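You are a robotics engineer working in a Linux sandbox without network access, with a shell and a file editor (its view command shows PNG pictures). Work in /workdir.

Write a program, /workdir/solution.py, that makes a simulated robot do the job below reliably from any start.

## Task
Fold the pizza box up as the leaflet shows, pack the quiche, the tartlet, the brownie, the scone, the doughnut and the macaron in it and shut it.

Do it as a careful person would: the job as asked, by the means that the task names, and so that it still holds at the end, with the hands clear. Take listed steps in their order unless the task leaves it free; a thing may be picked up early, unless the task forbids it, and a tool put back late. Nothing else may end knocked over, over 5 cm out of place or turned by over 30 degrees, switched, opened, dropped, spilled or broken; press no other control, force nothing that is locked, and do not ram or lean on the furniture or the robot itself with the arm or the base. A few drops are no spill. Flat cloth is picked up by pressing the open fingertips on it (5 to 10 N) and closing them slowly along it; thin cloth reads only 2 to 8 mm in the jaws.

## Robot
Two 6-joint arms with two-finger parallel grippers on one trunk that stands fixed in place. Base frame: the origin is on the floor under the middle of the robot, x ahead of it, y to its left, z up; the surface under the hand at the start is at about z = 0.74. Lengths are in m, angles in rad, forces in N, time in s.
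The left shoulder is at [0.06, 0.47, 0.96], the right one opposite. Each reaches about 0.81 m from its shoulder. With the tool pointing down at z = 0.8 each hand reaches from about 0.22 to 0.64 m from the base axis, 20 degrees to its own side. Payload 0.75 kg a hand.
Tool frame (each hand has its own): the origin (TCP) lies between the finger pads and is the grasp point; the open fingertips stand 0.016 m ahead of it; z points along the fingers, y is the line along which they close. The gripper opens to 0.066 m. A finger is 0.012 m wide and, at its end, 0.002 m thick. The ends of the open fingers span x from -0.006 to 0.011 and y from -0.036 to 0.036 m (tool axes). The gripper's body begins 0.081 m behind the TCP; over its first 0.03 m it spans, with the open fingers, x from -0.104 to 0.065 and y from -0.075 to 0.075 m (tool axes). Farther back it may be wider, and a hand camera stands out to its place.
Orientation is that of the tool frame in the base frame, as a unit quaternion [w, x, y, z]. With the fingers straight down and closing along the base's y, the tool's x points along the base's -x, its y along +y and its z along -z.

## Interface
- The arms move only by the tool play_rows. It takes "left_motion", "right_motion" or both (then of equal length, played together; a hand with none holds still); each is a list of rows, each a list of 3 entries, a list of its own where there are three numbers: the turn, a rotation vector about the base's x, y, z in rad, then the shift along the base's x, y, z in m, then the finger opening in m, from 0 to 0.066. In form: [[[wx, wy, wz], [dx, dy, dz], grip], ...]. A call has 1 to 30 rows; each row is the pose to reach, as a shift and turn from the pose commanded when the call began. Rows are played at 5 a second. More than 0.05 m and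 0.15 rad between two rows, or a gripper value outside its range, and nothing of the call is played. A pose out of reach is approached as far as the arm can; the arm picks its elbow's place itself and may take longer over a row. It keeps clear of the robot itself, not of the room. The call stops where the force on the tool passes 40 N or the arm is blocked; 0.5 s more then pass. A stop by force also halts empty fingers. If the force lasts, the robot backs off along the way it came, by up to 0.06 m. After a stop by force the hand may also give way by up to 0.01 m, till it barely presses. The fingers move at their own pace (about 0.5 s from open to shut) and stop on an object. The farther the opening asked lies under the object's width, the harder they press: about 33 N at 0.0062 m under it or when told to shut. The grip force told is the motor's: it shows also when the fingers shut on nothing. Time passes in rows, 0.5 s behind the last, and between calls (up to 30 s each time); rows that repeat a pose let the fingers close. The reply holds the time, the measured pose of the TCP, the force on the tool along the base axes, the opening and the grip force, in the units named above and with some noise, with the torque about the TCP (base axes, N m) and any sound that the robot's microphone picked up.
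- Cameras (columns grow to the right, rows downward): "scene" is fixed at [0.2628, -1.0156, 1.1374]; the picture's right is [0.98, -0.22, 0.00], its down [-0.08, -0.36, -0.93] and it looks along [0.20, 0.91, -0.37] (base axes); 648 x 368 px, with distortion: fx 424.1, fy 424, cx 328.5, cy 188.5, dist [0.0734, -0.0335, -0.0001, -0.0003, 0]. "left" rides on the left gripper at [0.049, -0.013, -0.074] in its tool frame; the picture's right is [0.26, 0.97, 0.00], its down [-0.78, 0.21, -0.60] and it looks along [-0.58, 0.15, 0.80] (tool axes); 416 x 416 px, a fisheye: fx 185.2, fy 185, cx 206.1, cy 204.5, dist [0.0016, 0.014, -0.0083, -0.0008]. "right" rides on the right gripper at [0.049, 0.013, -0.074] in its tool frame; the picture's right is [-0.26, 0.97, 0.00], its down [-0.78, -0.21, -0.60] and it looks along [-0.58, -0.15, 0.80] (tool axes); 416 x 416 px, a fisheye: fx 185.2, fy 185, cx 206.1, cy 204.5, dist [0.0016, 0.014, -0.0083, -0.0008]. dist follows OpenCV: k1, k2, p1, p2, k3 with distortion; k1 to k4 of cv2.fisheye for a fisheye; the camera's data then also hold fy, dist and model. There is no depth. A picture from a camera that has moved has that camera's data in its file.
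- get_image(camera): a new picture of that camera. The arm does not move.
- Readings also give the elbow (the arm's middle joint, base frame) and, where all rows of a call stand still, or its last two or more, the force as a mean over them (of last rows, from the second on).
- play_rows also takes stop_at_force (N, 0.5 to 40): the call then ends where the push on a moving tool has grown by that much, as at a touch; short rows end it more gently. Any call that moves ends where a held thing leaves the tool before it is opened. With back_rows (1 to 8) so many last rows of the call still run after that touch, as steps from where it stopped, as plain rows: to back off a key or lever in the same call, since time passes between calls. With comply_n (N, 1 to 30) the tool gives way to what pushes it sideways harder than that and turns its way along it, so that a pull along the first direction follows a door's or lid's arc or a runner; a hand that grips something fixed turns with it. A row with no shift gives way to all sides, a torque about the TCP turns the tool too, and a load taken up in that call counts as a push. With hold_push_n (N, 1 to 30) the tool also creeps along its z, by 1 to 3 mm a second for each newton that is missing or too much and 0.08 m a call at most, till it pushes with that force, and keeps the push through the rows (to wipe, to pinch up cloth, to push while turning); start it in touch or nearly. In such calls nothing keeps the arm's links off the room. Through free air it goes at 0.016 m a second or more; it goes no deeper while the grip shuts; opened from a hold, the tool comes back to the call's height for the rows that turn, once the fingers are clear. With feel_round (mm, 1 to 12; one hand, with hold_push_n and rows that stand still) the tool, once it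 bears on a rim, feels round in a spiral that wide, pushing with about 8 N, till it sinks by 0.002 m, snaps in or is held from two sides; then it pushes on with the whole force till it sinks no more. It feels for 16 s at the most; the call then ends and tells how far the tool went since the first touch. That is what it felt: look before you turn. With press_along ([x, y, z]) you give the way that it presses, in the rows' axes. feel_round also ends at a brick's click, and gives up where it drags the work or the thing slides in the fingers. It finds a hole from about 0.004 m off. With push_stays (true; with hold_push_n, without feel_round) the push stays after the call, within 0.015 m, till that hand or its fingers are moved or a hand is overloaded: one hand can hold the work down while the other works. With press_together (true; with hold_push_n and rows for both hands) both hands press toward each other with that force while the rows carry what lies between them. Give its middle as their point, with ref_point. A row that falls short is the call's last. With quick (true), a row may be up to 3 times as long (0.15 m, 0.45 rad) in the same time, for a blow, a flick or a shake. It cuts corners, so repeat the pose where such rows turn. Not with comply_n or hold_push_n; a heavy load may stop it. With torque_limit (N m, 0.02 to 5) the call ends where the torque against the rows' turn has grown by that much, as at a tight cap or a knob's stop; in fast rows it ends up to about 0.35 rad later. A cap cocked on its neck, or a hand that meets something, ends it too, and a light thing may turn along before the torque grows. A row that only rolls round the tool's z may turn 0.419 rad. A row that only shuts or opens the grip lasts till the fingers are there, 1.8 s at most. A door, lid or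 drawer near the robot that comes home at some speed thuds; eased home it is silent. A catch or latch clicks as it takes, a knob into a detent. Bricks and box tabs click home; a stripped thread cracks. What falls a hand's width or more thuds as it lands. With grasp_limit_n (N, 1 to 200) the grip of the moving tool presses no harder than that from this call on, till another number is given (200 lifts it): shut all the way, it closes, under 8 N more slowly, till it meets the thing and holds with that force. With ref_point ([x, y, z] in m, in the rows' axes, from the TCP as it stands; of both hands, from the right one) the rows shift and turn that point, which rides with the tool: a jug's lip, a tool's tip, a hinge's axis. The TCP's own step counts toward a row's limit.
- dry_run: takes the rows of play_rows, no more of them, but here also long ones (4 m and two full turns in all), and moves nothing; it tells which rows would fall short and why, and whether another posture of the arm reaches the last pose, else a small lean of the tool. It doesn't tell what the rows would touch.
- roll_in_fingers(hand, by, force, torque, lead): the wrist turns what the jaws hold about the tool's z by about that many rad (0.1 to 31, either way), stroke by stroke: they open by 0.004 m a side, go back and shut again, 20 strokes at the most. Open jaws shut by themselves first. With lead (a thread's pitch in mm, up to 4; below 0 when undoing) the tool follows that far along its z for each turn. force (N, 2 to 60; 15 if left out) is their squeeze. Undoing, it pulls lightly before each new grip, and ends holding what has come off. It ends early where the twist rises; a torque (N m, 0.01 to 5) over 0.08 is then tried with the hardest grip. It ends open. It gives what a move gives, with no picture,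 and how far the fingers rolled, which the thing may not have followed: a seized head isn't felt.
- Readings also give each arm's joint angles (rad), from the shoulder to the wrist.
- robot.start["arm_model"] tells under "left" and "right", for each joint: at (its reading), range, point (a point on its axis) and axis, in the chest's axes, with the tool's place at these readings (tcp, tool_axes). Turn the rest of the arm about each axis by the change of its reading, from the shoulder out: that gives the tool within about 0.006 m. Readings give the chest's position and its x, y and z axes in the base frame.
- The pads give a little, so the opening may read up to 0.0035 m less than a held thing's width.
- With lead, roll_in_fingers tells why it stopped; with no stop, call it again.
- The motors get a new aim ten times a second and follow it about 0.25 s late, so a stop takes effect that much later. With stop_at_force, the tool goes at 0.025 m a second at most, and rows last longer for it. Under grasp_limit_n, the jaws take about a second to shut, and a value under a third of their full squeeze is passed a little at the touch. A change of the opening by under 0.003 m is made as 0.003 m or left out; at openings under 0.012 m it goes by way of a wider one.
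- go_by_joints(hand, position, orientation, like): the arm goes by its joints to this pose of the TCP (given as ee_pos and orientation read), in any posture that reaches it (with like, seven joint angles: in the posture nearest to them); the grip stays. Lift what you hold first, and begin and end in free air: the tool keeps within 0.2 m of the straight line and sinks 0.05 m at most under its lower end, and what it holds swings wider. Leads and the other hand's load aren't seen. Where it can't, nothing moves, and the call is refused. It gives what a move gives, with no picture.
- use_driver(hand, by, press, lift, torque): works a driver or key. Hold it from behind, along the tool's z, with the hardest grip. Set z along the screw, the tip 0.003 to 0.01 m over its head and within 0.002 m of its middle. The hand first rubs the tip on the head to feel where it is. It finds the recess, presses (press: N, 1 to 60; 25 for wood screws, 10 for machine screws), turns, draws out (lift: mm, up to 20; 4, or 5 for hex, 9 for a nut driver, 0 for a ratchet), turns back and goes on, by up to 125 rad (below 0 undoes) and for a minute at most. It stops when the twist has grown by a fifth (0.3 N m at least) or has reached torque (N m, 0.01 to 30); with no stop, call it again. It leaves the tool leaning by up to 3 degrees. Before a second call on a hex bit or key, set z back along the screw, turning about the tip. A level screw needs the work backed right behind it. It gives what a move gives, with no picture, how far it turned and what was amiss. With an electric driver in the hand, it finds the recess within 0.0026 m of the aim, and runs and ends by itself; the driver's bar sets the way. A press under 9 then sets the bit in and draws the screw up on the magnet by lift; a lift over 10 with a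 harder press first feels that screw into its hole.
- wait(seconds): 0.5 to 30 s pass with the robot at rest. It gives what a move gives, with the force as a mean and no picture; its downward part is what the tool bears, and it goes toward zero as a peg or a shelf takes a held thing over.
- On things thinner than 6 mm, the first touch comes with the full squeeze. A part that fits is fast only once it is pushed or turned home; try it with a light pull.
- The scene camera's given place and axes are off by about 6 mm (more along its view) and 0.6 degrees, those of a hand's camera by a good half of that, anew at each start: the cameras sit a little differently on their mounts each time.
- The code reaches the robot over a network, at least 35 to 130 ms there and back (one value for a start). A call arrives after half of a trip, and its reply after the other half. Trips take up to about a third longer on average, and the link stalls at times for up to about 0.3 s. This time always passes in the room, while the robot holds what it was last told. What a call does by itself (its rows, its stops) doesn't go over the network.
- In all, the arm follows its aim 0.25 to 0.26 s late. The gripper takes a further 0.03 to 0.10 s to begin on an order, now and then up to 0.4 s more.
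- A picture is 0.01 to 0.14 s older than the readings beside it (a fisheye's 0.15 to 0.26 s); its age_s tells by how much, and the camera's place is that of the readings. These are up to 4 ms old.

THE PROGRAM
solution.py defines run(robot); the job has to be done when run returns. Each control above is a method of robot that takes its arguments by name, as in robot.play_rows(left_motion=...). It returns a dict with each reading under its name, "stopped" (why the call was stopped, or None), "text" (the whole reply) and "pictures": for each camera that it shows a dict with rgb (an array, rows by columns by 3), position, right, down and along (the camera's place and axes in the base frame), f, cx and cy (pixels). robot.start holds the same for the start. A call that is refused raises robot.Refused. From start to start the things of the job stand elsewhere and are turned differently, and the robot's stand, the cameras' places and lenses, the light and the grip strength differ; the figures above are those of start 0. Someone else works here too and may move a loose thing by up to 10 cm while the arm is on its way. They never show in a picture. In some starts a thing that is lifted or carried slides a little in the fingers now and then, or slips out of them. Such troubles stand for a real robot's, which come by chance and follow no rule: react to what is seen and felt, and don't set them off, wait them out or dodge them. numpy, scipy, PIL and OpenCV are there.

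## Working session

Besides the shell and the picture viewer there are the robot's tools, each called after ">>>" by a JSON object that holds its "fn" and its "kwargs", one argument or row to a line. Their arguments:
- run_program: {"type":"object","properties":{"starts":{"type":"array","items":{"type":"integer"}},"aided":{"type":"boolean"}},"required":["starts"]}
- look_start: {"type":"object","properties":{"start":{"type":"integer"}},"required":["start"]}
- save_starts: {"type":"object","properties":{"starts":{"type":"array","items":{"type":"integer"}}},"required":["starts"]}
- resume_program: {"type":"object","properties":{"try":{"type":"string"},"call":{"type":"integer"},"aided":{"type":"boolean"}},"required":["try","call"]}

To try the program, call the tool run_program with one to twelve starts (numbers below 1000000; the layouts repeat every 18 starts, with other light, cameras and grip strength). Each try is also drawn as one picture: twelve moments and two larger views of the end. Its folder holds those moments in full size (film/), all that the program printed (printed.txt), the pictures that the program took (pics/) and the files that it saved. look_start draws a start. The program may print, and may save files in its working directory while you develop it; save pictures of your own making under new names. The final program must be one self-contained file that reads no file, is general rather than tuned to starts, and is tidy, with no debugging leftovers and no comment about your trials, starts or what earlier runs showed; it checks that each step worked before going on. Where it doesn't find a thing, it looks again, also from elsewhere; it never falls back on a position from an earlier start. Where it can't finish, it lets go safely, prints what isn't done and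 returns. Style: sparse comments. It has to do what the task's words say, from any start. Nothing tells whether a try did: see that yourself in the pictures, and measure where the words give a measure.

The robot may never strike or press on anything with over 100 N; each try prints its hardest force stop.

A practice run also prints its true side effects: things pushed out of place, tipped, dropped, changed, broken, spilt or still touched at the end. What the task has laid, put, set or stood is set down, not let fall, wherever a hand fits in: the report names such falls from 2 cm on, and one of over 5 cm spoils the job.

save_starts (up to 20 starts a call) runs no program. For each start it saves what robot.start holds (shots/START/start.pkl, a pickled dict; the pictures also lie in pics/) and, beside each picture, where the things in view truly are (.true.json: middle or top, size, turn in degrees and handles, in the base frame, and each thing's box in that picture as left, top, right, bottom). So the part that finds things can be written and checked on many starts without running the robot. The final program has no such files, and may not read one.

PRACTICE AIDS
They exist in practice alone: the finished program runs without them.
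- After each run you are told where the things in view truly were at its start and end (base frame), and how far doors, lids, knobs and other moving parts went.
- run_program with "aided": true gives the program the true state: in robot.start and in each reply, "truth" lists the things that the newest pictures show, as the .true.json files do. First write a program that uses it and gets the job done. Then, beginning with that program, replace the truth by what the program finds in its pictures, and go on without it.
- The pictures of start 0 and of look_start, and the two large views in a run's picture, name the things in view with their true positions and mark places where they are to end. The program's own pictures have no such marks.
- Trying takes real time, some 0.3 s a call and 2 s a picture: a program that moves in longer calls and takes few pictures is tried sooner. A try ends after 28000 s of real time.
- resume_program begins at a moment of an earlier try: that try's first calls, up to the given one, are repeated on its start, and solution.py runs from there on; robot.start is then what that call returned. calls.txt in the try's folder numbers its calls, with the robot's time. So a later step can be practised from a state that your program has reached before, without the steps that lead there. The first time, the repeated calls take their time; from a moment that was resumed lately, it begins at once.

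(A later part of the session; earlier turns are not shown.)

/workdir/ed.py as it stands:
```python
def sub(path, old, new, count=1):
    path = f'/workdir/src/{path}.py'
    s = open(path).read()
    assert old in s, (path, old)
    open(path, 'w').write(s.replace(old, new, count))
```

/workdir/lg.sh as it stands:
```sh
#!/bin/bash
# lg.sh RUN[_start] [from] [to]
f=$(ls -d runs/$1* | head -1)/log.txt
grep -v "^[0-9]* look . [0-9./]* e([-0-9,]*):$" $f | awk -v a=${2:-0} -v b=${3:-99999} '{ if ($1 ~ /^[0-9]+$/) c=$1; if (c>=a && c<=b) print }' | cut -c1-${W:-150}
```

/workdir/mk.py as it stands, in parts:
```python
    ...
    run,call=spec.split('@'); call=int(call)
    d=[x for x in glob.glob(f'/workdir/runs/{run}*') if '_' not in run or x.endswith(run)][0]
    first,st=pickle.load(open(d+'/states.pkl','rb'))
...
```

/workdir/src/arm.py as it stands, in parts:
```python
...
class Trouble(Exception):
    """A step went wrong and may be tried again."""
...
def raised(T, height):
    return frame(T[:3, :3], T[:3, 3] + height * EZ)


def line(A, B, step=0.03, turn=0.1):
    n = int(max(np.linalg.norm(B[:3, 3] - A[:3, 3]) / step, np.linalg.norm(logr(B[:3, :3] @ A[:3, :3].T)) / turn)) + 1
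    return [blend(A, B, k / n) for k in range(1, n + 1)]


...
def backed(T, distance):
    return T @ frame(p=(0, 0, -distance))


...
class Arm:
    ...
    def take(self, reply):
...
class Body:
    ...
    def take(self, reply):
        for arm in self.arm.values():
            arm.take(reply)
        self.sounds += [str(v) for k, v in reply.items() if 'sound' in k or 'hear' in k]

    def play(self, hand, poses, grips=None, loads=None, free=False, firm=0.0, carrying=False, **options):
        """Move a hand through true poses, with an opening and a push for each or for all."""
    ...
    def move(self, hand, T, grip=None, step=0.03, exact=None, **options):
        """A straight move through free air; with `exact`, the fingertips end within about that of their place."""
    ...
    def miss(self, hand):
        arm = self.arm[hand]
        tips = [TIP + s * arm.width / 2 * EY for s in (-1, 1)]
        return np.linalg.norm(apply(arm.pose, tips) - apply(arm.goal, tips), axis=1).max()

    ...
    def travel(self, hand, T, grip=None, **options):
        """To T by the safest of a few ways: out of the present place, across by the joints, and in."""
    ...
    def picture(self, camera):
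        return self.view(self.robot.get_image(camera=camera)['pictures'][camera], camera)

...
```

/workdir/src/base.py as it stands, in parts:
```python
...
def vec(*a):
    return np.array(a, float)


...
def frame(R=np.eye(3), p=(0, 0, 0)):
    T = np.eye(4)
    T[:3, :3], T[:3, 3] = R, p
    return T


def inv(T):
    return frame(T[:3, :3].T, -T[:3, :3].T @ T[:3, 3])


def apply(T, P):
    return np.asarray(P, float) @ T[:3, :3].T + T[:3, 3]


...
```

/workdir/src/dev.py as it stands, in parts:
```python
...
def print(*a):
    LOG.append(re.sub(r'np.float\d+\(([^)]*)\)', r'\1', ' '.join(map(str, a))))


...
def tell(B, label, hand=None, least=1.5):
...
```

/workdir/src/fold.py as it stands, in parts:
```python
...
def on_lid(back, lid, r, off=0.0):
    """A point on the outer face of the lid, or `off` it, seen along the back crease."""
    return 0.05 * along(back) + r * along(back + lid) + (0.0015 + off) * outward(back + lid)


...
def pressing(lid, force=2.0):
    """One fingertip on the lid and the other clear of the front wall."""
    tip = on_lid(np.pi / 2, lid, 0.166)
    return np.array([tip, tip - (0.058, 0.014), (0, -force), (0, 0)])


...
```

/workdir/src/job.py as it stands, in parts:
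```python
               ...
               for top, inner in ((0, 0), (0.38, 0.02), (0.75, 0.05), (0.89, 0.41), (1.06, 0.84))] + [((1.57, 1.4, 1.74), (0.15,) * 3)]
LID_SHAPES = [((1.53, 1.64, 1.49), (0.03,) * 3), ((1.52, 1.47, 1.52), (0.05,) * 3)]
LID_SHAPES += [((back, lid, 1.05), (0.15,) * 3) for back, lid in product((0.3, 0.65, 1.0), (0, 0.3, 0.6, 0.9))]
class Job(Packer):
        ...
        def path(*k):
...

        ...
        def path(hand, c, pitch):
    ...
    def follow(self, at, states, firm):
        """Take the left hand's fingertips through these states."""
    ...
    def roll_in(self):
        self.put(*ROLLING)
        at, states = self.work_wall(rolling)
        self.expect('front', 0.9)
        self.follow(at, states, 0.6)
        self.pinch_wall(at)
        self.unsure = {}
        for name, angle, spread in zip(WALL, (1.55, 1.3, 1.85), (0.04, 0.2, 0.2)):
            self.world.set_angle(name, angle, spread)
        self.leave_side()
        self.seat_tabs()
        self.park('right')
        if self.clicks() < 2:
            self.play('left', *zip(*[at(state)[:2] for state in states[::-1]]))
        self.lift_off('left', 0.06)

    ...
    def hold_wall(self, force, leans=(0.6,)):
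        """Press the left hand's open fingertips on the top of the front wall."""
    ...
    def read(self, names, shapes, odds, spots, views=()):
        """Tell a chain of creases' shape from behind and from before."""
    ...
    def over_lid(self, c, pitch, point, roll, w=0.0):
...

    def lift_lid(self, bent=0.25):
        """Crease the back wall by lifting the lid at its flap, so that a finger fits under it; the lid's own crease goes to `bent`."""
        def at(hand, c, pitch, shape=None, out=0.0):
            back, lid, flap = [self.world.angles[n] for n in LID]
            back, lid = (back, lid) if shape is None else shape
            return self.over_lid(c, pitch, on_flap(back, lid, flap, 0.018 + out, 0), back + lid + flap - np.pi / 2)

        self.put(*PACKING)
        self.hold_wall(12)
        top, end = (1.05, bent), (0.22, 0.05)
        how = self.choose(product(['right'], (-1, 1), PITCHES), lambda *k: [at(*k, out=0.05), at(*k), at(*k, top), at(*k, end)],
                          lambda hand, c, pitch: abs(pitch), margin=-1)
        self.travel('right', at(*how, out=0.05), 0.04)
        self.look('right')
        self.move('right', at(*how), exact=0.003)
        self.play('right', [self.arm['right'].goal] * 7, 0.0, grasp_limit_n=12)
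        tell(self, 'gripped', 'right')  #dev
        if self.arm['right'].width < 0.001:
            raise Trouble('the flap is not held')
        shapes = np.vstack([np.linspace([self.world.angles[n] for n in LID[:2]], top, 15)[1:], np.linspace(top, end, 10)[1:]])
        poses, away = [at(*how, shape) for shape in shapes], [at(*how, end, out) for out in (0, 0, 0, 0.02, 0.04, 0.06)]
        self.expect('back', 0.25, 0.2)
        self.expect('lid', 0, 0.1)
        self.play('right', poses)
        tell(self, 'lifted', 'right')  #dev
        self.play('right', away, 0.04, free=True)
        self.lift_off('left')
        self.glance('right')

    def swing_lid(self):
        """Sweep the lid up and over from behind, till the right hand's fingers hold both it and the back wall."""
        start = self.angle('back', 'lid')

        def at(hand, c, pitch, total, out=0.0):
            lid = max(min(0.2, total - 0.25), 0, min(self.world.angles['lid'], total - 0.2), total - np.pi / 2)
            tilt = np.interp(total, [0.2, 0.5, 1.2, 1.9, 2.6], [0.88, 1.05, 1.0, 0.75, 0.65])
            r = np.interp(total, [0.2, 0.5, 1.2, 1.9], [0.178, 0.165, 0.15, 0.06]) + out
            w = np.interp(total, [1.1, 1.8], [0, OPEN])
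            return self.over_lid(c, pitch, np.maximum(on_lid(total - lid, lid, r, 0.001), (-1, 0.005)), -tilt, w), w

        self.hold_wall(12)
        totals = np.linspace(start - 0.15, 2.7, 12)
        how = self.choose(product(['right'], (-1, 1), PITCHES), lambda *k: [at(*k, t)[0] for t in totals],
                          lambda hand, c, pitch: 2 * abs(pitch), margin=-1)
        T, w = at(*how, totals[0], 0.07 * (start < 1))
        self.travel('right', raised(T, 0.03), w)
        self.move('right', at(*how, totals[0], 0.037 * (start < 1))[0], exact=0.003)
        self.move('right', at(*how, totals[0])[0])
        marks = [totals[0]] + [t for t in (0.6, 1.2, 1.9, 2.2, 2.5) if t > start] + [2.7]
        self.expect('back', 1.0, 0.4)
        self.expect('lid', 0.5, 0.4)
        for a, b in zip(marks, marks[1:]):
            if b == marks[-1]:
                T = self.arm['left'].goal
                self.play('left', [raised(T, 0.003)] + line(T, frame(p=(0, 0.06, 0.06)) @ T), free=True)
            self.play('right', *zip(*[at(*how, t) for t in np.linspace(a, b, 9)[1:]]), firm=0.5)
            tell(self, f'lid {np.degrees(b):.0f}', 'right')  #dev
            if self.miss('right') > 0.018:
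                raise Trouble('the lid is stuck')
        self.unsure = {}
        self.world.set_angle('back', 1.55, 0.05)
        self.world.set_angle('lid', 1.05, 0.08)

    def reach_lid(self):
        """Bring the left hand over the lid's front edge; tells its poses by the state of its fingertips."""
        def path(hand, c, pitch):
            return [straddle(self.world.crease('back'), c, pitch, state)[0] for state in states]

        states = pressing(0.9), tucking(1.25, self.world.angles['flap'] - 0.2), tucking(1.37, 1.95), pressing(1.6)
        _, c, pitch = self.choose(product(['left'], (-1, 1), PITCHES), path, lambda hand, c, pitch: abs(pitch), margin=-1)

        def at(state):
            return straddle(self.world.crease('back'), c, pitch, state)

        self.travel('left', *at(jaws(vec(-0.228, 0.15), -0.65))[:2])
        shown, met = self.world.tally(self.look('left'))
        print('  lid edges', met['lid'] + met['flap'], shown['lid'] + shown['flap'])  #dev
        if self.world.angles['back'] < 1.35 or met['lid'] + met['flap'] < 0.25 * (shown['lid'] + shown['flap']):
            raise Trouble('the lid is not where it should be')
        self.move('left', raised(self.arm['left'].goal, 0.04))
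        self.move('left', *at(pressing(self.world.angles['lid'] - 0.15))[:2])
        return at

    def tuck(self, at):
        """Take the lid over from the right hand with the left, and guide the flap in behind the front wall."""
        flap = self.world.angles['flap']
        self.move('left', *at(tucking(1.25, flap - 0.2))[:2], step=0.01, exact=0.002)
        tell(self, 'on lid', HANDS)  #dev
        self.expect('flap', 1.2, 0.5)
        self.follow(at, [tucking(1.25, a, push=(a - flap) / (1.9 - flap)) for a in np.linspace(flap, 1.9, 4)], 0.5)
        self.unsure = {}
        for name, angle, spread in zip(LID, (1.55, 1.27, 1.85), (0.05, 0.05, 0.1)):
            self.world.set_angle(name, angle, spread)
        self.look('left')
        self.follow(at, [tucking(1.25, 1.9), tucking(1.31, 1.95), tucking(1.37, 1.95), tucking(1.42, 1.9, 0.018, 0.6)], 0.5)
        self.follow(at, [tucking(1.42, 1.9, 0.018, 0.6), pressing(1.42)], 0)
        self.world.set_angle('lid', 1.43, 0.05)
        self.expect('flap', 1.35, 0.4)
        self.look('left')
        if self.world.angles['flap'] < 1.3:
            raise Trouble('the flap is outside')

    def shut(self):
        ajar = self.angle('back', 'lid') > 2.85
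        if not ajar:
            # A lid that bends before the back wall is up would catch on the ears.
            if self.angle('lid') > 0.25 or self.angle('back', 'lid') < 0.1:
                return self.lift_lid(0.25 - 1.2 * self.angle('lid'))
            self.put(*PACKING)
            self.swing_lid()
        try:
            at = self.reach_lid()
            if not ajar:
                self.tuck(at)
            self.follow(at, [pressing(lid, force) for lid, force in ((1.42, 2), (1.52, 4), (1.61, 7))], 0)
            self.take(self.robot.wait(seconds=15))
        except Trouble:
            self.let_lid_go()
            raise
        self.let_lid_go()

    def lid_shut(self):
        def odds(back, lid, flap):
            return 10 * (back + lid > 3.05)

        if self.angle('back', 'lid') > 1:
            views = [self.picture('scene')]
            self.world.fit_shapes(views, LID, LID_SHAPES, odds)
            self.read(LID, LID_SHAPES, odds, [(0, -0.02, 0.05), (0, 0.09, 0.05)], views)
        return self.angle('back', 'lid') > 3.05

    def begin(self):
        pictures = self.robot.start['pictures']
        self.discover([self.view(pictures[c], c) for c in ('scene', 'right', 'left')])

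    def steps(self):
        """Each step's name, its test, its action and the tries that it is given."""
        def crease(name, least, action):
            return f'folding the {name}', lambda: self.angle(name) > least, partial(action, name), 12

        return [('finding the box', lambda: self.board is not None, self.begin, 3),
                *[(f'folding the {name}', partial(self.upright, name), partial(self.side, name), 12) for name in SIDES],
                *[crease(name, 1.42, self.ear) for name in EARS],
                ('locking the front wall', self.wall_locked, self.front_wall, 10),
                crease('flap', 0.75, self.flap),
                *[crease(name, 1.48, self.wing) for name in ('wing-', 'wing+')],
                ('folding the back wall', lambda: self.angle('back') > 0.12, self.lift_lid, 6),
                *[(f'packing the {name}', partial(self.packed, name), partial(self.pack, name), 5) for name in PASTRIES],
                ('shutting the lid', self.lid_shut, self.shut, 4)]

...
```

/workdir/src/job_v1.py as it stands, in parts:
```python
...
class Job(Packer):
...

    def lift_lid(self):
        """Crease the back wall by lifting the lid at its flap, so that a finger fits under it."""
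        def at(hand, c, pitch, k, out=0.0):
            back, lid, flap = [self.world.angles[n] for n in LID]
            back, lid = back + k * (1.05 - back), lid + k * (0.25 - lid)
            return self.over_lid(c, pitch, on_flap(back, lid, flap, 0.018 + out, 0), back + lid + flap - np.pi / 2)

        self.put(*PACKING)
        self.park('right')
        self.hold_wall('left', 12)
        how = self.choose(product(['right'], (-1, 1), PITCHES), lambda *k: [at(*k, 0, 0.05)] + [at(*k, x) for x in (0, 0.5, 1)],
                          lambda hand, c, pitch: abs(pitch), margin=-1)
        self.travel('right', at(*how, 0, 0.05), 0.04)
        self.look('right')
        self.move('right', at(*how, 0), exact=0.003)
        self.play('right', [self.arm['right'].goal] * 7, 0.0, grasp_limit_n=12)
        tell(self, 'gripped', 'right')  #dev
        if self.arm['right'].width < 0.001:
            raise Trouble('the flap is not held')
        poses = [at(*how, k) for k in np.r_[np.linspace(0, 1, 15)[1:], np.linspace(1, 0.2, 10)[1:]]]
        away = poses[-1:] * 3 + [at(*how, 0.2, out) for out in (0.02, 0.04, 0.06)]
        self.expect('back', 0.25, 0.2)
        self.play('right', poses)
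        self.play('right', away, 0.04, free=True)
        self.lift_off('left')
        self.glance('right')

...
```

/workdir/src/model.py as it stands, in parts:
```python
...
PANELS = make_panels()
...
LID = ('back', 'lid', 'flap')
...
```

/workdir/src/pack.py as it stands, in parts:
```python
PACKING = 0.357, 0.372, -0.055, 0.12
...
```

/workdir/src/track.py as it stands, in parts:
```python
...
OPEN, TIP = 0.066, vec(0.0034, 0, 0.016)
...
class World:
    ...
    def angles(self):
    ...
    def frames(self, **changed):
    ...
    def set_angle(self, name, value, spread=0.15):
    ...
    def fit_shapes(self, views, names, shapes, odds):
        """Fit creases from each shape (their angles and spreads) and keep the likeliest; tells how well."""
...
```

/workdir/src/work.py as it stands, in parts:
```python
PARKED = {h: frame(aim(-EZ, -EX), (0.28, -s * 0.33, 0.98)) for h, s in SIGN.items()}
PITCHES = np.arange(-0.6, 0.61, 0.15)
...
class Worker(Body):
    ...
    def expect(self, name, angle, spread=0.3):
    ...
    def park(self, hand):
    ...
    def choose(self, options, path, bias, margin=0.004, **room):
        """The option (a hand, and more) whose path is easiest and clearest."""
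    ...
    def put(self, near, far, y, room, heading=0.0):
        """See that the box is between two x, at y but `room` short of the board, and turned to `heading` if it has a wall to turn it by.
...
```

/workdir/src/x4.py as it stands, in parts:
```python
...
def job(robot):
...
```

```bash
cd /workdir && python3 - <<'EOF'
import sys; sys.path.insert(0,'/workdir')
from ed import sub
s=open('/workdir/src/job.py').read()
a,b=s.index("    def shut(self):"),s.index("    def begin(")
s=s[:a]+'''    def shut(self):
        ajar = self.angle('back', 'lid') > 2.85
        if not ajar:
            # A lid that bends before the back wall is up would catch on the ears.
            if self.angle('lid') > 0.25 or self.angle('back', 'lid') < 0.1:
                return self.lift_lid(0.25 - 1.3 * self.angle('lid'))
            self.put(*PACKING)
            self.hold_wall(12)
        try:
            if not ajar:
                self.swing_lid()
            at = self.reach_lid()
            if not ajar:
                self.tuck(at)
            self.follow(at, [pressing(lid, force) for lid, force in ((1.42, 2), (1.52, 4), (1.61, 7))], 0)
            self.take(self.robot.wait(seconds=15))
        except Trouble as trouble:
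            print(f'shutting the lid: {trouble}')
        self.leave_lid()

    def leave_lid(self):
        """Take both hands out of the lid's way, so that it shows whether it stays shut."""
        self.unsure = {}
        for name, angle in zip(LID, LID_SHAPES[0][0]):
            self.world.set_angle(name, angle, 0.05)
        with suppress(Trouble):
            self.move('right', backed(raised(self.arm['right'].goal, 0.01), 0.08))
        with suppress(Trouble):
            self.move('left', raised(self.arm['left'].goal, 0.1), step=0.01)
        self.travel('right', frame(p=(0, -0.1, 0.03)) @ PARKED['right'])
        self.park('left')
        self.take(self.robot.wait(seconds=15))

    def lid_shut(self):
        def odds(back, lid, flap):
            return 10 * (back + lid > 3.05)

        if self.angle('back', 'lid') > 1.3:
            views = [self.picture('scene')]
            self.world.fit_shapes(views, LID, LID_SHAPES, odds)
            middle = apply(inv(self.world.box) @ self.world.frames()['lid'], vec(*np.mean(PANELS['lid'][3], 0), 0))
            self.read(LID, LID_SHAPES, odds, [middle, (0, 0.09, 0.05)], views)
        return self.angle('back', 'lid') > 3.05

'''+s[b:]
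s=s.replace("""        self.hold_wall(12)
        totals = np""","""        totals = np""")
s=s.replace("0.07 * (start < 1)","0.07").replace("0.037 * (start < 1)","0.037")
s=s.replace("""        self.expect('back', 1.0, 0.4)
        self.expect('lid', 0.5, 0.4)
""","").replace("""        self.unsure = {}
        self.world.set_angle('back', 1.55, 0.05)""","""        self.world.set_angle('back', 1.55, 0.05)""")
s=s.replace("""        self.expect('flap', 1.2, 0.5)
""","").replace("""        self.unsure = {}
        for name, angle, spread in zip(LID, (1.55, 1.27, 1.85)""","""        for name, angle, spread in zip(LID, (1.55, 1.27, 1.85)""")
s=s.replace("self.lid_shut, self.shut, 4)","self.lid_shut, self.shut, 8)")
open('/workdir/src/job.py','w').write(s)
EOF
./mk.py x4 097_start1@755
```

```text
/workdir/runs/097_start1 755 ['clock']
```

>>> {"fn": "resume_program", "kwargs": {
  "try": "097_start1",
  "call": 755,
  "aided": true
}}

```text
start 1: the program ran to its end; ended at 1592 s after 221 calls; force stops 1, the hardest at 40 N; side effects: none; picture: runs/099_start1/film.png
truly, at the start (base frame, m): pizza box middle [0.509, -0.207, 0.741], turned -167.0 degrees; quiche middle [0.398, 0.144, 0.759], turned -12.0 degrees; pizza box inside top [0.51, -0.208, 0.743], turned -167.0 degrees; tartlet middle [0.478, 0.127, 0.759], turned -12.0 degrees; brownie middle [0.415, 0.224, 0.76], turned -12.0 degrees; scone middle [0.495, 0.207, 0.763], turned -12.0 degrees; doughnut middle [0.433, 0.304, 0.761], turned -12.0 degrees; macaron middle [0.513, 0.287, 0.761], turned -12.0 degrees; pastry board middle [0.455, 0.216, 0.745], turned -12.0 degrees; pizza box right front ear middle [0.362, -0.11, 0.741], turned to -0.0 degrees (shut 90.0, open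 0.0); pizza box right side middle [0.391, -0.234, 0.741], turned to 0.0 degrees (shut 90.0, open 0.0); pizza box inner wall middle [0.468, -0.028, 0.741], turned to 0.0 degrees (shut 90.0, open 0.0); pizza box wall top middle [0.474, -0.055, 0.741], turned to -0.0 degrees (shut 90.0, open 0.0); pizza box front wall middle [0.48, -0.083, 0.741], turned to -0.0 degrees (shut 90.0, open 0.0); pizza box right back ear middle [0.42, -0.357, 0.741], turned to 0.0 degrees (shut 90.0, open 0.0)
truly, at the end (base frame, m): pizza box middle [0.373, -0.045, 0.741], turned -180.0 degrees; quiche middle [0.411, -0.091, 0.752], turned -14.0 degrees; pizza box inside top [0.373, -0.047, 0.743], turned -180.0 degrees; tartlet middle [0.339, -0.096, 0.752], turned -33.0 degrees; brownie middle [0.412, -0.046, 0.753], turned 0.0 degrees; scone middle [0.337, -0.049, 0.756], turned -54.0 degrees; doughnut middle [0.407, 0.001, 0.754], turned -25.0 degrees; macaron middle [0.333, 0.011, 0.754], turned -81.0 degrees; pizza box lid flap middle [0.374, -0.392, 0.819], turned to 41.2 degrees (shut 90.0, open 0.0); pizza box wall top middle [0.373, 0.054, 0.792], turned to 89.3 degrees (shut 90.0, open 0.0); pizza box inner wall middle [0.373, 0.05, 0.767], turned to 89.9 degrees (shut 90.0, open 0.0); pizza box front wall middle [0.373, 0.057, 0.767], turned to 89.4 degrees (shut 90.0, open 0.0); pizza box right front ear middle [0.306, 0.053, 0.767], turned to 89.6 degrees (shut 90.0, open 0.0); pizza box lid middle [0.374, -0.289, 0.773], turned to 14.3 degrees (shut 90.0, open 0.0); pizza box left side middle [0.47, -0.045, 0.767], turned to 89.6 degrees (shut 90.0, open 0.0); pizza box right side middle [0.277, -0.045, 0.767], turned to 89.4 degrees (shut 90.0, open 0.0)
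truly, parts that move: pizza box right front ear turns from 90 (shut) to 0 (open) degrees: -0 at the start, -0 to 90.9 on the way, 89.6 at the end; pizza box right side turns from 90 (shut) to 0 (open) degrees: 0 at the start, 0 to 90.4 on the way, 89.4 at the end; pizza box inner wall turns from 90 (shut) to 0 (open) degrees: 0 at the start, 0 to 90.1 on the way, 89.9 at the end; pizza box wall top turns from 90 (shut) to 0 (open) degrees: -0 at the start, -0 to 89.3 on the way, 89.3 at the end; pizza box front wall turns from 90 (shut) to 0 (open) degrees: -0 at the start, -0 to 90.6 on the way, 89.4 at the end; pizza box right back ear turns from 90 (shut) to 0 (open) degrees: 0 at the start, 0 to 115.2 on the way, 88.6 at the end; pizza box left side turns from 90 (shut) to 0 (open) degrees: 89.2 at the start, 89.2 to 91.3 on the way, 89.6 at the end; pizza box right lid wing turns from 90 (shut) to 0 (open) degrees: 87.4 at the start, 85.6 to 87.6 on the way, 85.6 at the end
976 calls, cpu 59
  stop right in row 8 (right hand): the force on the tool passed 
shutting the lid: stopped in row 8 (right hand): the force on the tool passed its limit at 40 N (the readings are from after the stop); the commanded pose is now the measured one
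  shapes (193, 13.0, 25.0, 43.0) (146, 21.0, 7.0, 60.0)
LEFT False
```

```bash
cd /workdir && W=170 ./lg.sh 099 784 | grep -v "chose\| step " | sed 's/ F(.*//; s/\[\(s\|fe\|be\|top\|inner\)[a-z+-]*~[0-9]* !\] *//g' | head -90
```

```text
784 lid 155: lid=61 box(358,-56,741,0,t0) r(1,1,2) w66 g1
787 look l 0.91/379 e(2,5,0) :
  lid edges 85 97
shutting the lid: made up 1
  shapes (168, 43.0, 35.0, 64.0) (167, 42.0, 37.0, 54.0)
803 look l 0.84/368 e(1,6,1) [flap~64 !]: lid=33
803 == shutting the lid:
808 look l 0.81/231 e(3,7,0) [flap~64 !]:
813 on wall: l(1,1,2) w65 g0
817 look r 0.81/98 e(6,4,0) :
819 gripped: r(-0,-0,-0) w14 g0
820 lifted: lid=14 flap=47 r(1,1,1) w2 g13
823 look r 0.68/180 e(14,13,-0) [back~16 lead 19] [lid~4 lead 26 !] [flap~50 !]: fe+=90 lid=19 flap=45
823 == shutting the lid:
829 look l 0.75/280 e(5,6,0) :
834 on wall: l(1,-0,2) w65 g0
839 lid 34: lid=26 r(1,-1,1) w0 g16
840 lid 69: lid=38 r(1,-0,3) w10 g0
841 lid 109: back=65 lid=59 r(2,0,4) w66 g0
842 lid 126: be+=99 be-=100 back=67 box(363,-51,741,1,t0) r(9,-7,10) w66 g0
843 lid 143: be+=119 be-=115 back=82 r(9,7,11) w66 g1
845 lid 155: be+=90 be-=90 back=90 lid=76 r(8,9,18) w64 g0
shutting the lid: the lid is stuck
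  shapes (197, 41.0, 33.0, 43.0) (197, 56.0, 17.0, 54.0)
859 look l 0.92/364 e(3,3,0) : lid=37 box(359,-59,741,-1,t0)
859 == shutting the lid:
864 look l 0.81/224 e(4,4,0) : s+=91
  touch 4
867 on wall: l(0,-0,4) w65 g0
871 look r 0.94/171 e(8,2,0) :
873 gripped: r(1,-1,-1) w11 g0
874 lifted: lid=8 r(-0,3,0) w2 g14
  doubts {'wing+': (91, 91)}
877 look r 0.48/244 0.51/197 0.51/196 e(1,4,-0) [back~18 lead -1] [lid~6 lead -1 !]: lid=14 flap=41
877 == shutting the lid:
883 look l 0.84/273 e(4,4,0) :
888 on wall: l(1,1,2) w65 g0
893 lid 34: lid=22 r(0,-0,2) w0 g14
894 lid 69: lid=39 r(1,1,2) w10 g0
895 lid 109: back=58 lid=63 r(3,1,11) w66 g0
896 lid 126: be+=100 w+=86 back=61 box(366,-52,741,0,t0) r(13,-4,17) w66 g0
shutting the lid: the lid is stuck
  shapes (205, 19.0, 27.0, 41.0) (63, 29.0, 30.0, 54.0)
910 look l 0.74/349 e(2,4,-0) : w-=86 lid=26
910 == shutting the lid:
915 look l 0.89/267 e(3,4,-0) : s+=90
918 on wall: l(0,0,2) w66 g0
921 look r 0.80/221 e(5,6,-0) :
923 gripped: r(1,2,0) w8 g0
924 lifted: lid=12 r(-1,1,-1) w2 g14
927 look r 0.63/330 e(5,6,0) [back~5 lead 29] [lid~13 lead 26]: lid=14
927 == shutting the lid:
932 look l 0.85/286 e(3,5,0) :
937 on wall: l(1,1,2) w65 g0
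942 lid 34: lid=24 r(0,0,1) w0 g17
943 lid 69: lid=42 r(1,0,1) w10 g0
944 lid 109: be+=90 back=56 lid=64 r(4,1,14) w66 g0
  stop right in row 8 (right hand): the force on the tool passed 
shutting the lid: stopped in row 8 (right hand): the force on the tool passed its limit at 40 N (the readings are from after the stop); the commanded pose is now the meas
  shapes (193, 13.0, 25.0, 43.0) (146, 21.0, 7.0, 60.0)
959 look l 0.66/335 e(1,3,0) : lid=25 box(373,-45,741,0,t0)
959 == shutting the lid:
964 look l 0.87/267 e(2,4,0) :
967 on wall: l(-0,-0,2) w65 g0
970 look r 0.79/222 e(2,5,0) :
972 gripped: r(0,0,2) w12 g0
973 lifted: lid=14 r(1,-1,1) w2 g14
976 look r 0.59/301 0.59/301 0.54/301 e(3,5,0) [back~7 lead 20] [lid~10 lead 14]:
LEFT False
```

```bash
cd /workdir && python3 - <<'EOF'
import sys; sys.path.insert(0,'/workdir')
from ed import sub
s=open('/workdir/src/job.py').read()
a,b=s.index("    def swing_lid("),s.index("    def reach_lid(")
s=s[:a]+'''    def swing_lid(self):
        """Sweep the lid up from behind and stand the back wall, till the right hand's fingers hold both."""
        def at(hand, c, pitch, stage, out=0.0):
            back, lid, r, tilt, w = stage
            return self.over_lid(c, pitch, np.maximum(on_lid(back, lid, r + out, 0.001), (-1, 0.005)), -tilt, w), w

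        back, lid = [self.world.angles[n] for n in LID[:2]]
        first = back - 0.15, lid, 0.178, np.interp(back + lid, [0.35, 0.65], [0.88, 1.05]), 0
        stages = [first] + [stage for stage in SWEEP if stage[0] + stage[1] > back + lid or stage[2] < 0.1]
        how = self.choose(product(['right'], (-1, 1), PITCHES), lambda *k: [at(*k, stage)[0] for stage in stages],
                          lambda hand, c, pitch: 2 * abs(pitch), margin=-1)
        self.travel('right', raised(at(*how, first, 0.07)[0], 0.03), 0.0)
        self.move('right', at(*how, first, 0.037)[0], exact=0.003)
        self.move('right', at(*how, first)[0])
        for a, b in zip(stages, stages[1:]):
            if b is stages[-1]:
                T = self.arm['left'].goal
                self.play('left', [raised(T, 0.003)] + line(T, frame(p=(0, 0.06, 0.06)) @ T), free=True)
            self.play('right', *zip(*[at(*how, stage) for stage in np.linspace(a, b, 9)[1:]]), firm=0.5)
            tell(self, f'lid {np.degrees(b[0]):.0f} {np.degrees(b[1]):.0f}', 'right')  #dev
            if self.miss('right') > 0.018:
                raise Trouble('the lid is stuck')
        self.world.set_angle('back', 1.55, 0.05)
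        self.world.set_angle('lid', 1.05, 0.08)

'''+s[b:]
s=s.replace("LID_SHAPES = [((1.53","""# The back wall's and the lid's angles, the upper fingertip's distance from their crease, the hand's tilt and its opening.
SWEEP = [(0.3, 0.2, 0.165, 1.05, 0), (1.0, 0.2, 0.15, 1.05, 0), (1.1, 0.2, 0.06, 1.1, 0), (1.25, 0.2, 0.005, 1.15, 0),
         (1.55, 0.2, 0.005, 1.2, 0), (1.57, 0.35, 0.056, 1.15, OPEN), (1.57, 0.93, 0.06, 0.78, OPEN), (1.57, 1.13, 0.06, 0.65, OPEN)]
LID_SHAPES = [((1.53""")
s=s.replace('''    def lift_lid(self, bent=0.25):
        """Crease the back wall by lifting the lid at its flap, so that a finger fits under it; the lid's own crease goes to `bent`."""''','''    def lift_lid(self):
        """Crease the back wall by lifting the lid at its flap, so that a finger fits under it."""''')
s=s.replace("top, end = (1.05, bent), (0.22, 0.05)","top, end = (1.05, 0.25), (0.22, 0.05)")
s=s.replace('''            # A lid that bends before the back wall is up would catch on the ears.
            if self.angle('lid') > 0.25 or self.angle('back', 'lid') < 0.1:
                return self.lift_lid(0.25 - 1.3 * self.angle('lid'))
''','''            if self.angle('back', 'lid') < 0.1:
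                return self.lift_lid()
''')
s=s.replace("self.lid_shut, self.shut, 8)","self.lid_shut, self.shut, 5)")
open('/workdir/src/job.py','w').write(s)
EOF
./mk.py x4 097_start1@755
```

```text
/workdir/runs/097_start1 755 ['clock']
```

```bash
cd /workdir && ls src && cat src/x4.py && wc -l src/*.py && ls runs | tail -5
```

```text
arm.py
arm_v1.py
arm_v2.py
base.py
dev.py
devlog.py
e10.py
e11.py
e12.py
e13.py
e14.py
e15.py
e16.py
e17.py
e18.py
e19.py
e20.py
e21.py
e22.py
e23.py
e24.py
e25.py
e26.py
e27.py
e28.py
e29.py
e30.py
e31.py
e32.py
e33.py
e34.py
exp1.py
exp2.py
exp3.py
exp4.py
exp5.py
exp6.py
exp7.py
exp8.py
exp9.py
f1.py
f2.py
f3.py
f4.py
f5.py
f6.py
fold.py
fold_v1.py
fold_v2.py
fold_v3.py
food.py
job.py
job_v1.py
job_v2.py
job_v3.py
m2.py
m3.py
m4.py
main.py
model.py
pack.py
run.py
track.py
track_v1.py
track_v2.py
work.py
x1.py
x2.py
x4.py


class Faulty(Job):
    n = 0

    def tuck(self, at):
        Faulty.n += 1
        if Faulty.n == 1:
            raise Trouble('made up 1')
        super().tuck(at)
        if Faulty.n == 2:
            raise Trouble('made up 2')


def job(robot):
    B = begin(robot, Faulty)
    print('LEFT', B.attempt(*B.steps()[-1]))
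   285 src/arm.py
   129 src/arm_v1.py
   198 src/arm_v2.py
   169 src/base.py
    86 src/dev.py
    60 src/devlog.py
    11 src/e10.py
    22 src/e11.py
     7 src/e12.py
    23 src/e13.py
    20 src/e14.py
    18 src/e15.py
    24 src/e16.py
     6 src/e17.py
    13 src/e18.py
     9 src/e19.py
     6 src/e20.py
     9 src/e21.py
    26 src/e22.py
    16 src/e23.py
    13 src/e24.py
    13 src/e25.py
    16 src/e26.py
     6 src/e27.py
    16 src/e28.py
    20 src/e29.py
     7 src/e30.py
     6 src/e31.py
    37 src/e32.py
    28 src/e33.py
    37 src/e34.py
    47 src/exp1.py
    45 src/exp2.py
    26 src/exp3.py
    26 src/exp4.py
    33 src/exp5.py
    29 src/exp6.py
    70 src/exp7.py
    73 src/exp8.py
    25 src/exp9.py
   121 src/f1.py
    75 src/f2.py
     7 src/f3.py
    92 src/f4.py
   113 src/f5.py
   160 src/f6.py
   246 src/fold.py
   244 src/fold_v1.py
   259 src/fold_v2.py
   244 src/fold_v3.py
    62 src/food.py
   402 src/job.py
   332 src/job_v1.py
   341 src/job_v2.py
   369 src/job_v3.py
     7 src/m2.py
    21 src/m3.py
     6 src/m4.py
     5 src/main.py
   109 src/model.py
   135 src/pack.py
     5 src/run.py
   459 src/track.py
   273 src/track_v1.py
   395 src/track_v2.py
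   290 src/work.py
     5 src/x1.py
     8 src/x2.py
    17 src/x4.py
  6512 total
097_start1
097_start14
097_start8
098_start1
099_start1
```

>>> {"fn": "resume_program", "kwargs": {
  "try": "097_start1",
  "call": 755,
  "aided": true
}}

```text
start 1: the program ran to its end; ended at 1434 s after 126 calls; force stops 0; side effects: none; picture: runs/100_start1/film.png
truly, at the start (base frame, m): pizza box middle [0.509, -0.207, 0.741], turned -167.0 degrees; quiche middle [0.398, 0.144, 0.759], turned -12.0 degrees; pizza box inside top [0.51, -0.208, 0.743], turned -167.0 degrees; tartlet middle [0.478, 0.127, 0.759], turned -12.0 degrees; brownie middle [0.415, 0.224, 0.76], turned -12.0 degrees; scone middle [0.495, 0.207, 0.763], turned -12.0 degrees; doughnut middle [0.433, 0.304, 0.761], turned -12.0 degrees; macaron middle [0.513, 0.287, 0.761], turned -12.0 degrees; pastry board middle [0.455, 0.216, 0.745], turned -12.0 degrees; pizza box right front ear middle [0.362, -0.11, 0.741], turned to -0.0 degrees (shut 90.0, open 0.0); pizza box right side middle [0.391, -0.234, 0.741], turned to 0.0 degrees (shut 90.0, open 0.0); pizza box inner wall middle [0.468, -0.028, 0.741], turned to 0.0 degrees (shut 90.0, open 0.0); pizza box wall top middle [0.474, -0.055, 0.741], turned to -0.0 degrees (shut 90.0, open 0.0); pizza box front wall middle [0.48, -0.083, 0.741], turned to -0.0 degrees (shut 90.0, open 0.0); pizza box right back ear middle [0.42, -0.357, 0.741], turned to 0.0 degrees (shut 90.0, open 0.0)
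truly, at the end (base frame, m): pizza box middle [0.35, -0.043, 0.741], turned -177.0 degrees; pizza box wall top middle [0.344, 0.055, 0.792], turned to 90.3 degrees (shut 90.0, open 0.0); pizza box lid middle [0.35, -0.05, 0.788], turned to 94.4 degrees (shut 90.0, open 0.0); pizza box right back ear middle [0.287, -0.145, 0.767], turned to 89.4 degrees (shut 90.0, open 0.0); pizza box back wall middle [0.356, -0.146, 0.767], turned to 87.6 degrees (shut 90.0, open 0.0); pizza box right lid wing middle [0.257, -0.053, 0.768], turned to 87.9 degrees (shut 90.0, open 0.0); pizza box front wall middle [0.344, 0.059, 0.767], turned to 89.5 degrees (shut 90.0, open 0.0); pizza box right side middle [0.253, -0.049, 0.767], turned to 89.6 degrees (shut 90.0, open 0.0); pizza box inner wall middle [0.344, 0.052, 0.767], turned to 90.1 degrees (shut 90.0, open 0.0); pizza box left side middle [0.446, -0.037, 0.767], turned to 89.6 degrees (shut 90.0, open 0.0); pastry board middle [0.455, 0.213, 0.745], turned -13.0 degrees
truly, parts that move: pizza box right front ear turns from 90 (shut) to 0 (open) degrees: -0 at the start, -0 to 89.6 on the way, 89.6 at the end; pizza box right side turns from 90 (shut) to 0 (open) degrees: 0 at the start, 0 to 89.6 on the way, 89.6 at the end; pizza box inner wall turns from 90 (shut) to 0 (open) degrees: 0 at the start, 0 to 90.1 on the way, 90.1 at the end; pizza box wall top turns from 90 (shut) to 0 (open) degrees: -0 at the start, -0 to 90.4 on the way, 90.3 at the end; pizza box front wall turns from 90 (shut) to 0 (open) degrees: -0 at the start, -0 to 90.5 on the way, 89.5 at the end; pizza box right back ear turns from 90 (shut) to 0 (open) degrees: 0 at the start, 0 to 91.6 on the way, 89.4 at the end; pizza box left side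 turns from 90 (shut) to 0 (open) degrees: 89.2 at the start, 89.1 to 89.6 on the way, 89.6 at the end; pizza box right lid wing turns from 90 (shut) to 0 (open) degrees: 87.4 at the start, 87.4 to 87.9 on the way, 87.9 at the end
881 calls, cpu 30
  shapes (136, 84.0, 88.0, 85.0) (36, 26.0, 39.0, 102.0)
  lid edges 83 83
  shapes (170, 92.0, 90.0, 87.0) (102, 68.0, -14.0, 113.0)
LEFT True
```

```bash
cd /workdir && W=170 ./lg.sh 100 755 | grep -v "chose\| step " | head -120
```

```text
755 == shutting the lid: s+=89 s-=89 fe-=90 be-=88 w-=87 front=89 top=89 inner=90 box(342,-63,741,1,t0)
760 look r 0.79/169 e(6,4,-1) [be-~82 !] [top~78 !] [inner~109 !]: be+=87 back=14
764 put at [ 0.362 -0.055  0.   ]: box(358,-61,741,0,t0) r(0,-1,-2) w40 g0 F(0,-0,-2)
765 look r 0.85/194 e(6,6,-1) [be-~81 !] [top~78 !] [inner~109 !]:
770 look l 0.87/290 e(5,7,0) [top~79 !] [inner~110 !]: flap=53
773 on wall: l(-0,-0,2) w65 g0 F(-0,1,15)
778 lid 17 11: w+=90 lid=2 r(2,-2,0) w0 g12 F(2,-1,-3)
779 lid 57 11: lid=10 r(1,-0,1) w0 g12 F(1,-1,-1)
780 lid 63 11: back=65 lid=8 r(1,-2,-1) w0 g12 F(-3,-3,1)
781 lid 72 11: back=74 lid=2 r(2,-3,-1) w0 g12 F(-1,-4,2)
782 lid 89 11: be+=90 be-=90 back=90 r(2,-3,-1) w0 g12 F(-2,-6,2)
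783 lid 90 20: lid=20 r(-0,-0,2) w66 g0 F(2,-2,-2)
784 lid 90 53: lid=50 r(0,-3,0) w66 g0 F(-3,-8,1)
786 lid 90 65: lid=60 box(357,-51,741,0,t0) r(-0,4,3) w66 g0 F(-2,-2,3)
789 look l 0.89/376 e(4,3,0) [be-~79 !] [top~79 !]:
  lid edges 85 97
shutting the lid: made up 1
  shapes (155, 45.0, 33.0, 65.0) (132, 31.0, 47.0, 60.0)
805 look l 0.82/324 e(1,5,0) [top~78 !] [flap~65 !]: lid=32
805 == shutting the lid:
810 look l 0.81/229 e(3,6,-0) [top~78 !] [flap~65 !]:
815 on wall: l(-0,-1,0) w66 g0 F(2,-2,14)
820 lid 63 11: be+=88 back=51 lid=36 r(-0,0,1) w0 g7 F(-1,-2,2)
821 lid 72 11: back=72 r(0,-1,-1) w0 g7 F(-2,-2,2)
822 lid 89 11: back=88 r(1,-1,-1) w0 g7 F(-1,-3,2)
823 lid 90 20: back=83 r(4,-0,7) w65 g0 F(-1,-3,4)
824 lid 90 53: be+=90 back=90 lid=45 r(10,-2,8) w66 g0 F(-0,-7,9)
826 lid 90 65: lid=52 box(355,-43,741,1,t0) r(7,4,13) w65 g0 F(-6,-9,25)
829 look l 0.90/258 e(1,5,0) [be-~77 !] [top~78 !] [flap~65 !]:
  lid edges 20 20
834 on lid: back=86 lid=75 flap=40 l(5,-1,3) w66 g4 F(2,2,3) r(3,3,-3) w66 g0 F(0,-0,2)
838 look l 0.93/224 e(1,4,-0) [top~78 !]:
  stop left in row 3 (left hand): the held thing left the tool; 
845 look l 0.83/205 at(351,-36,3) [top~67 !] [inner~123 !] [flap~95 lead 13]:
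shutting the lid: made up 2
  shapes (136, 84.0, 88.0, 85.0) (36, 26.0, 39.0, 102.0)
859 look l 0.87/402 e(3,0,-1) [top~68 !] [flap~85 !]:
859 == shutting the lid:
862 look l 0.88/357 at(349,-39,3) [top~67 !] [flap~85 !]:
  lid edges 83 83
  shapes (170, 92.0, 90.0, 87.0) (102, 68.0, -14.0, 113.0)
881 look l 0.79/411 at(351,-41,3) [be-~84 !] [top~66 !] [inner~124 !]:
LEFT True
```

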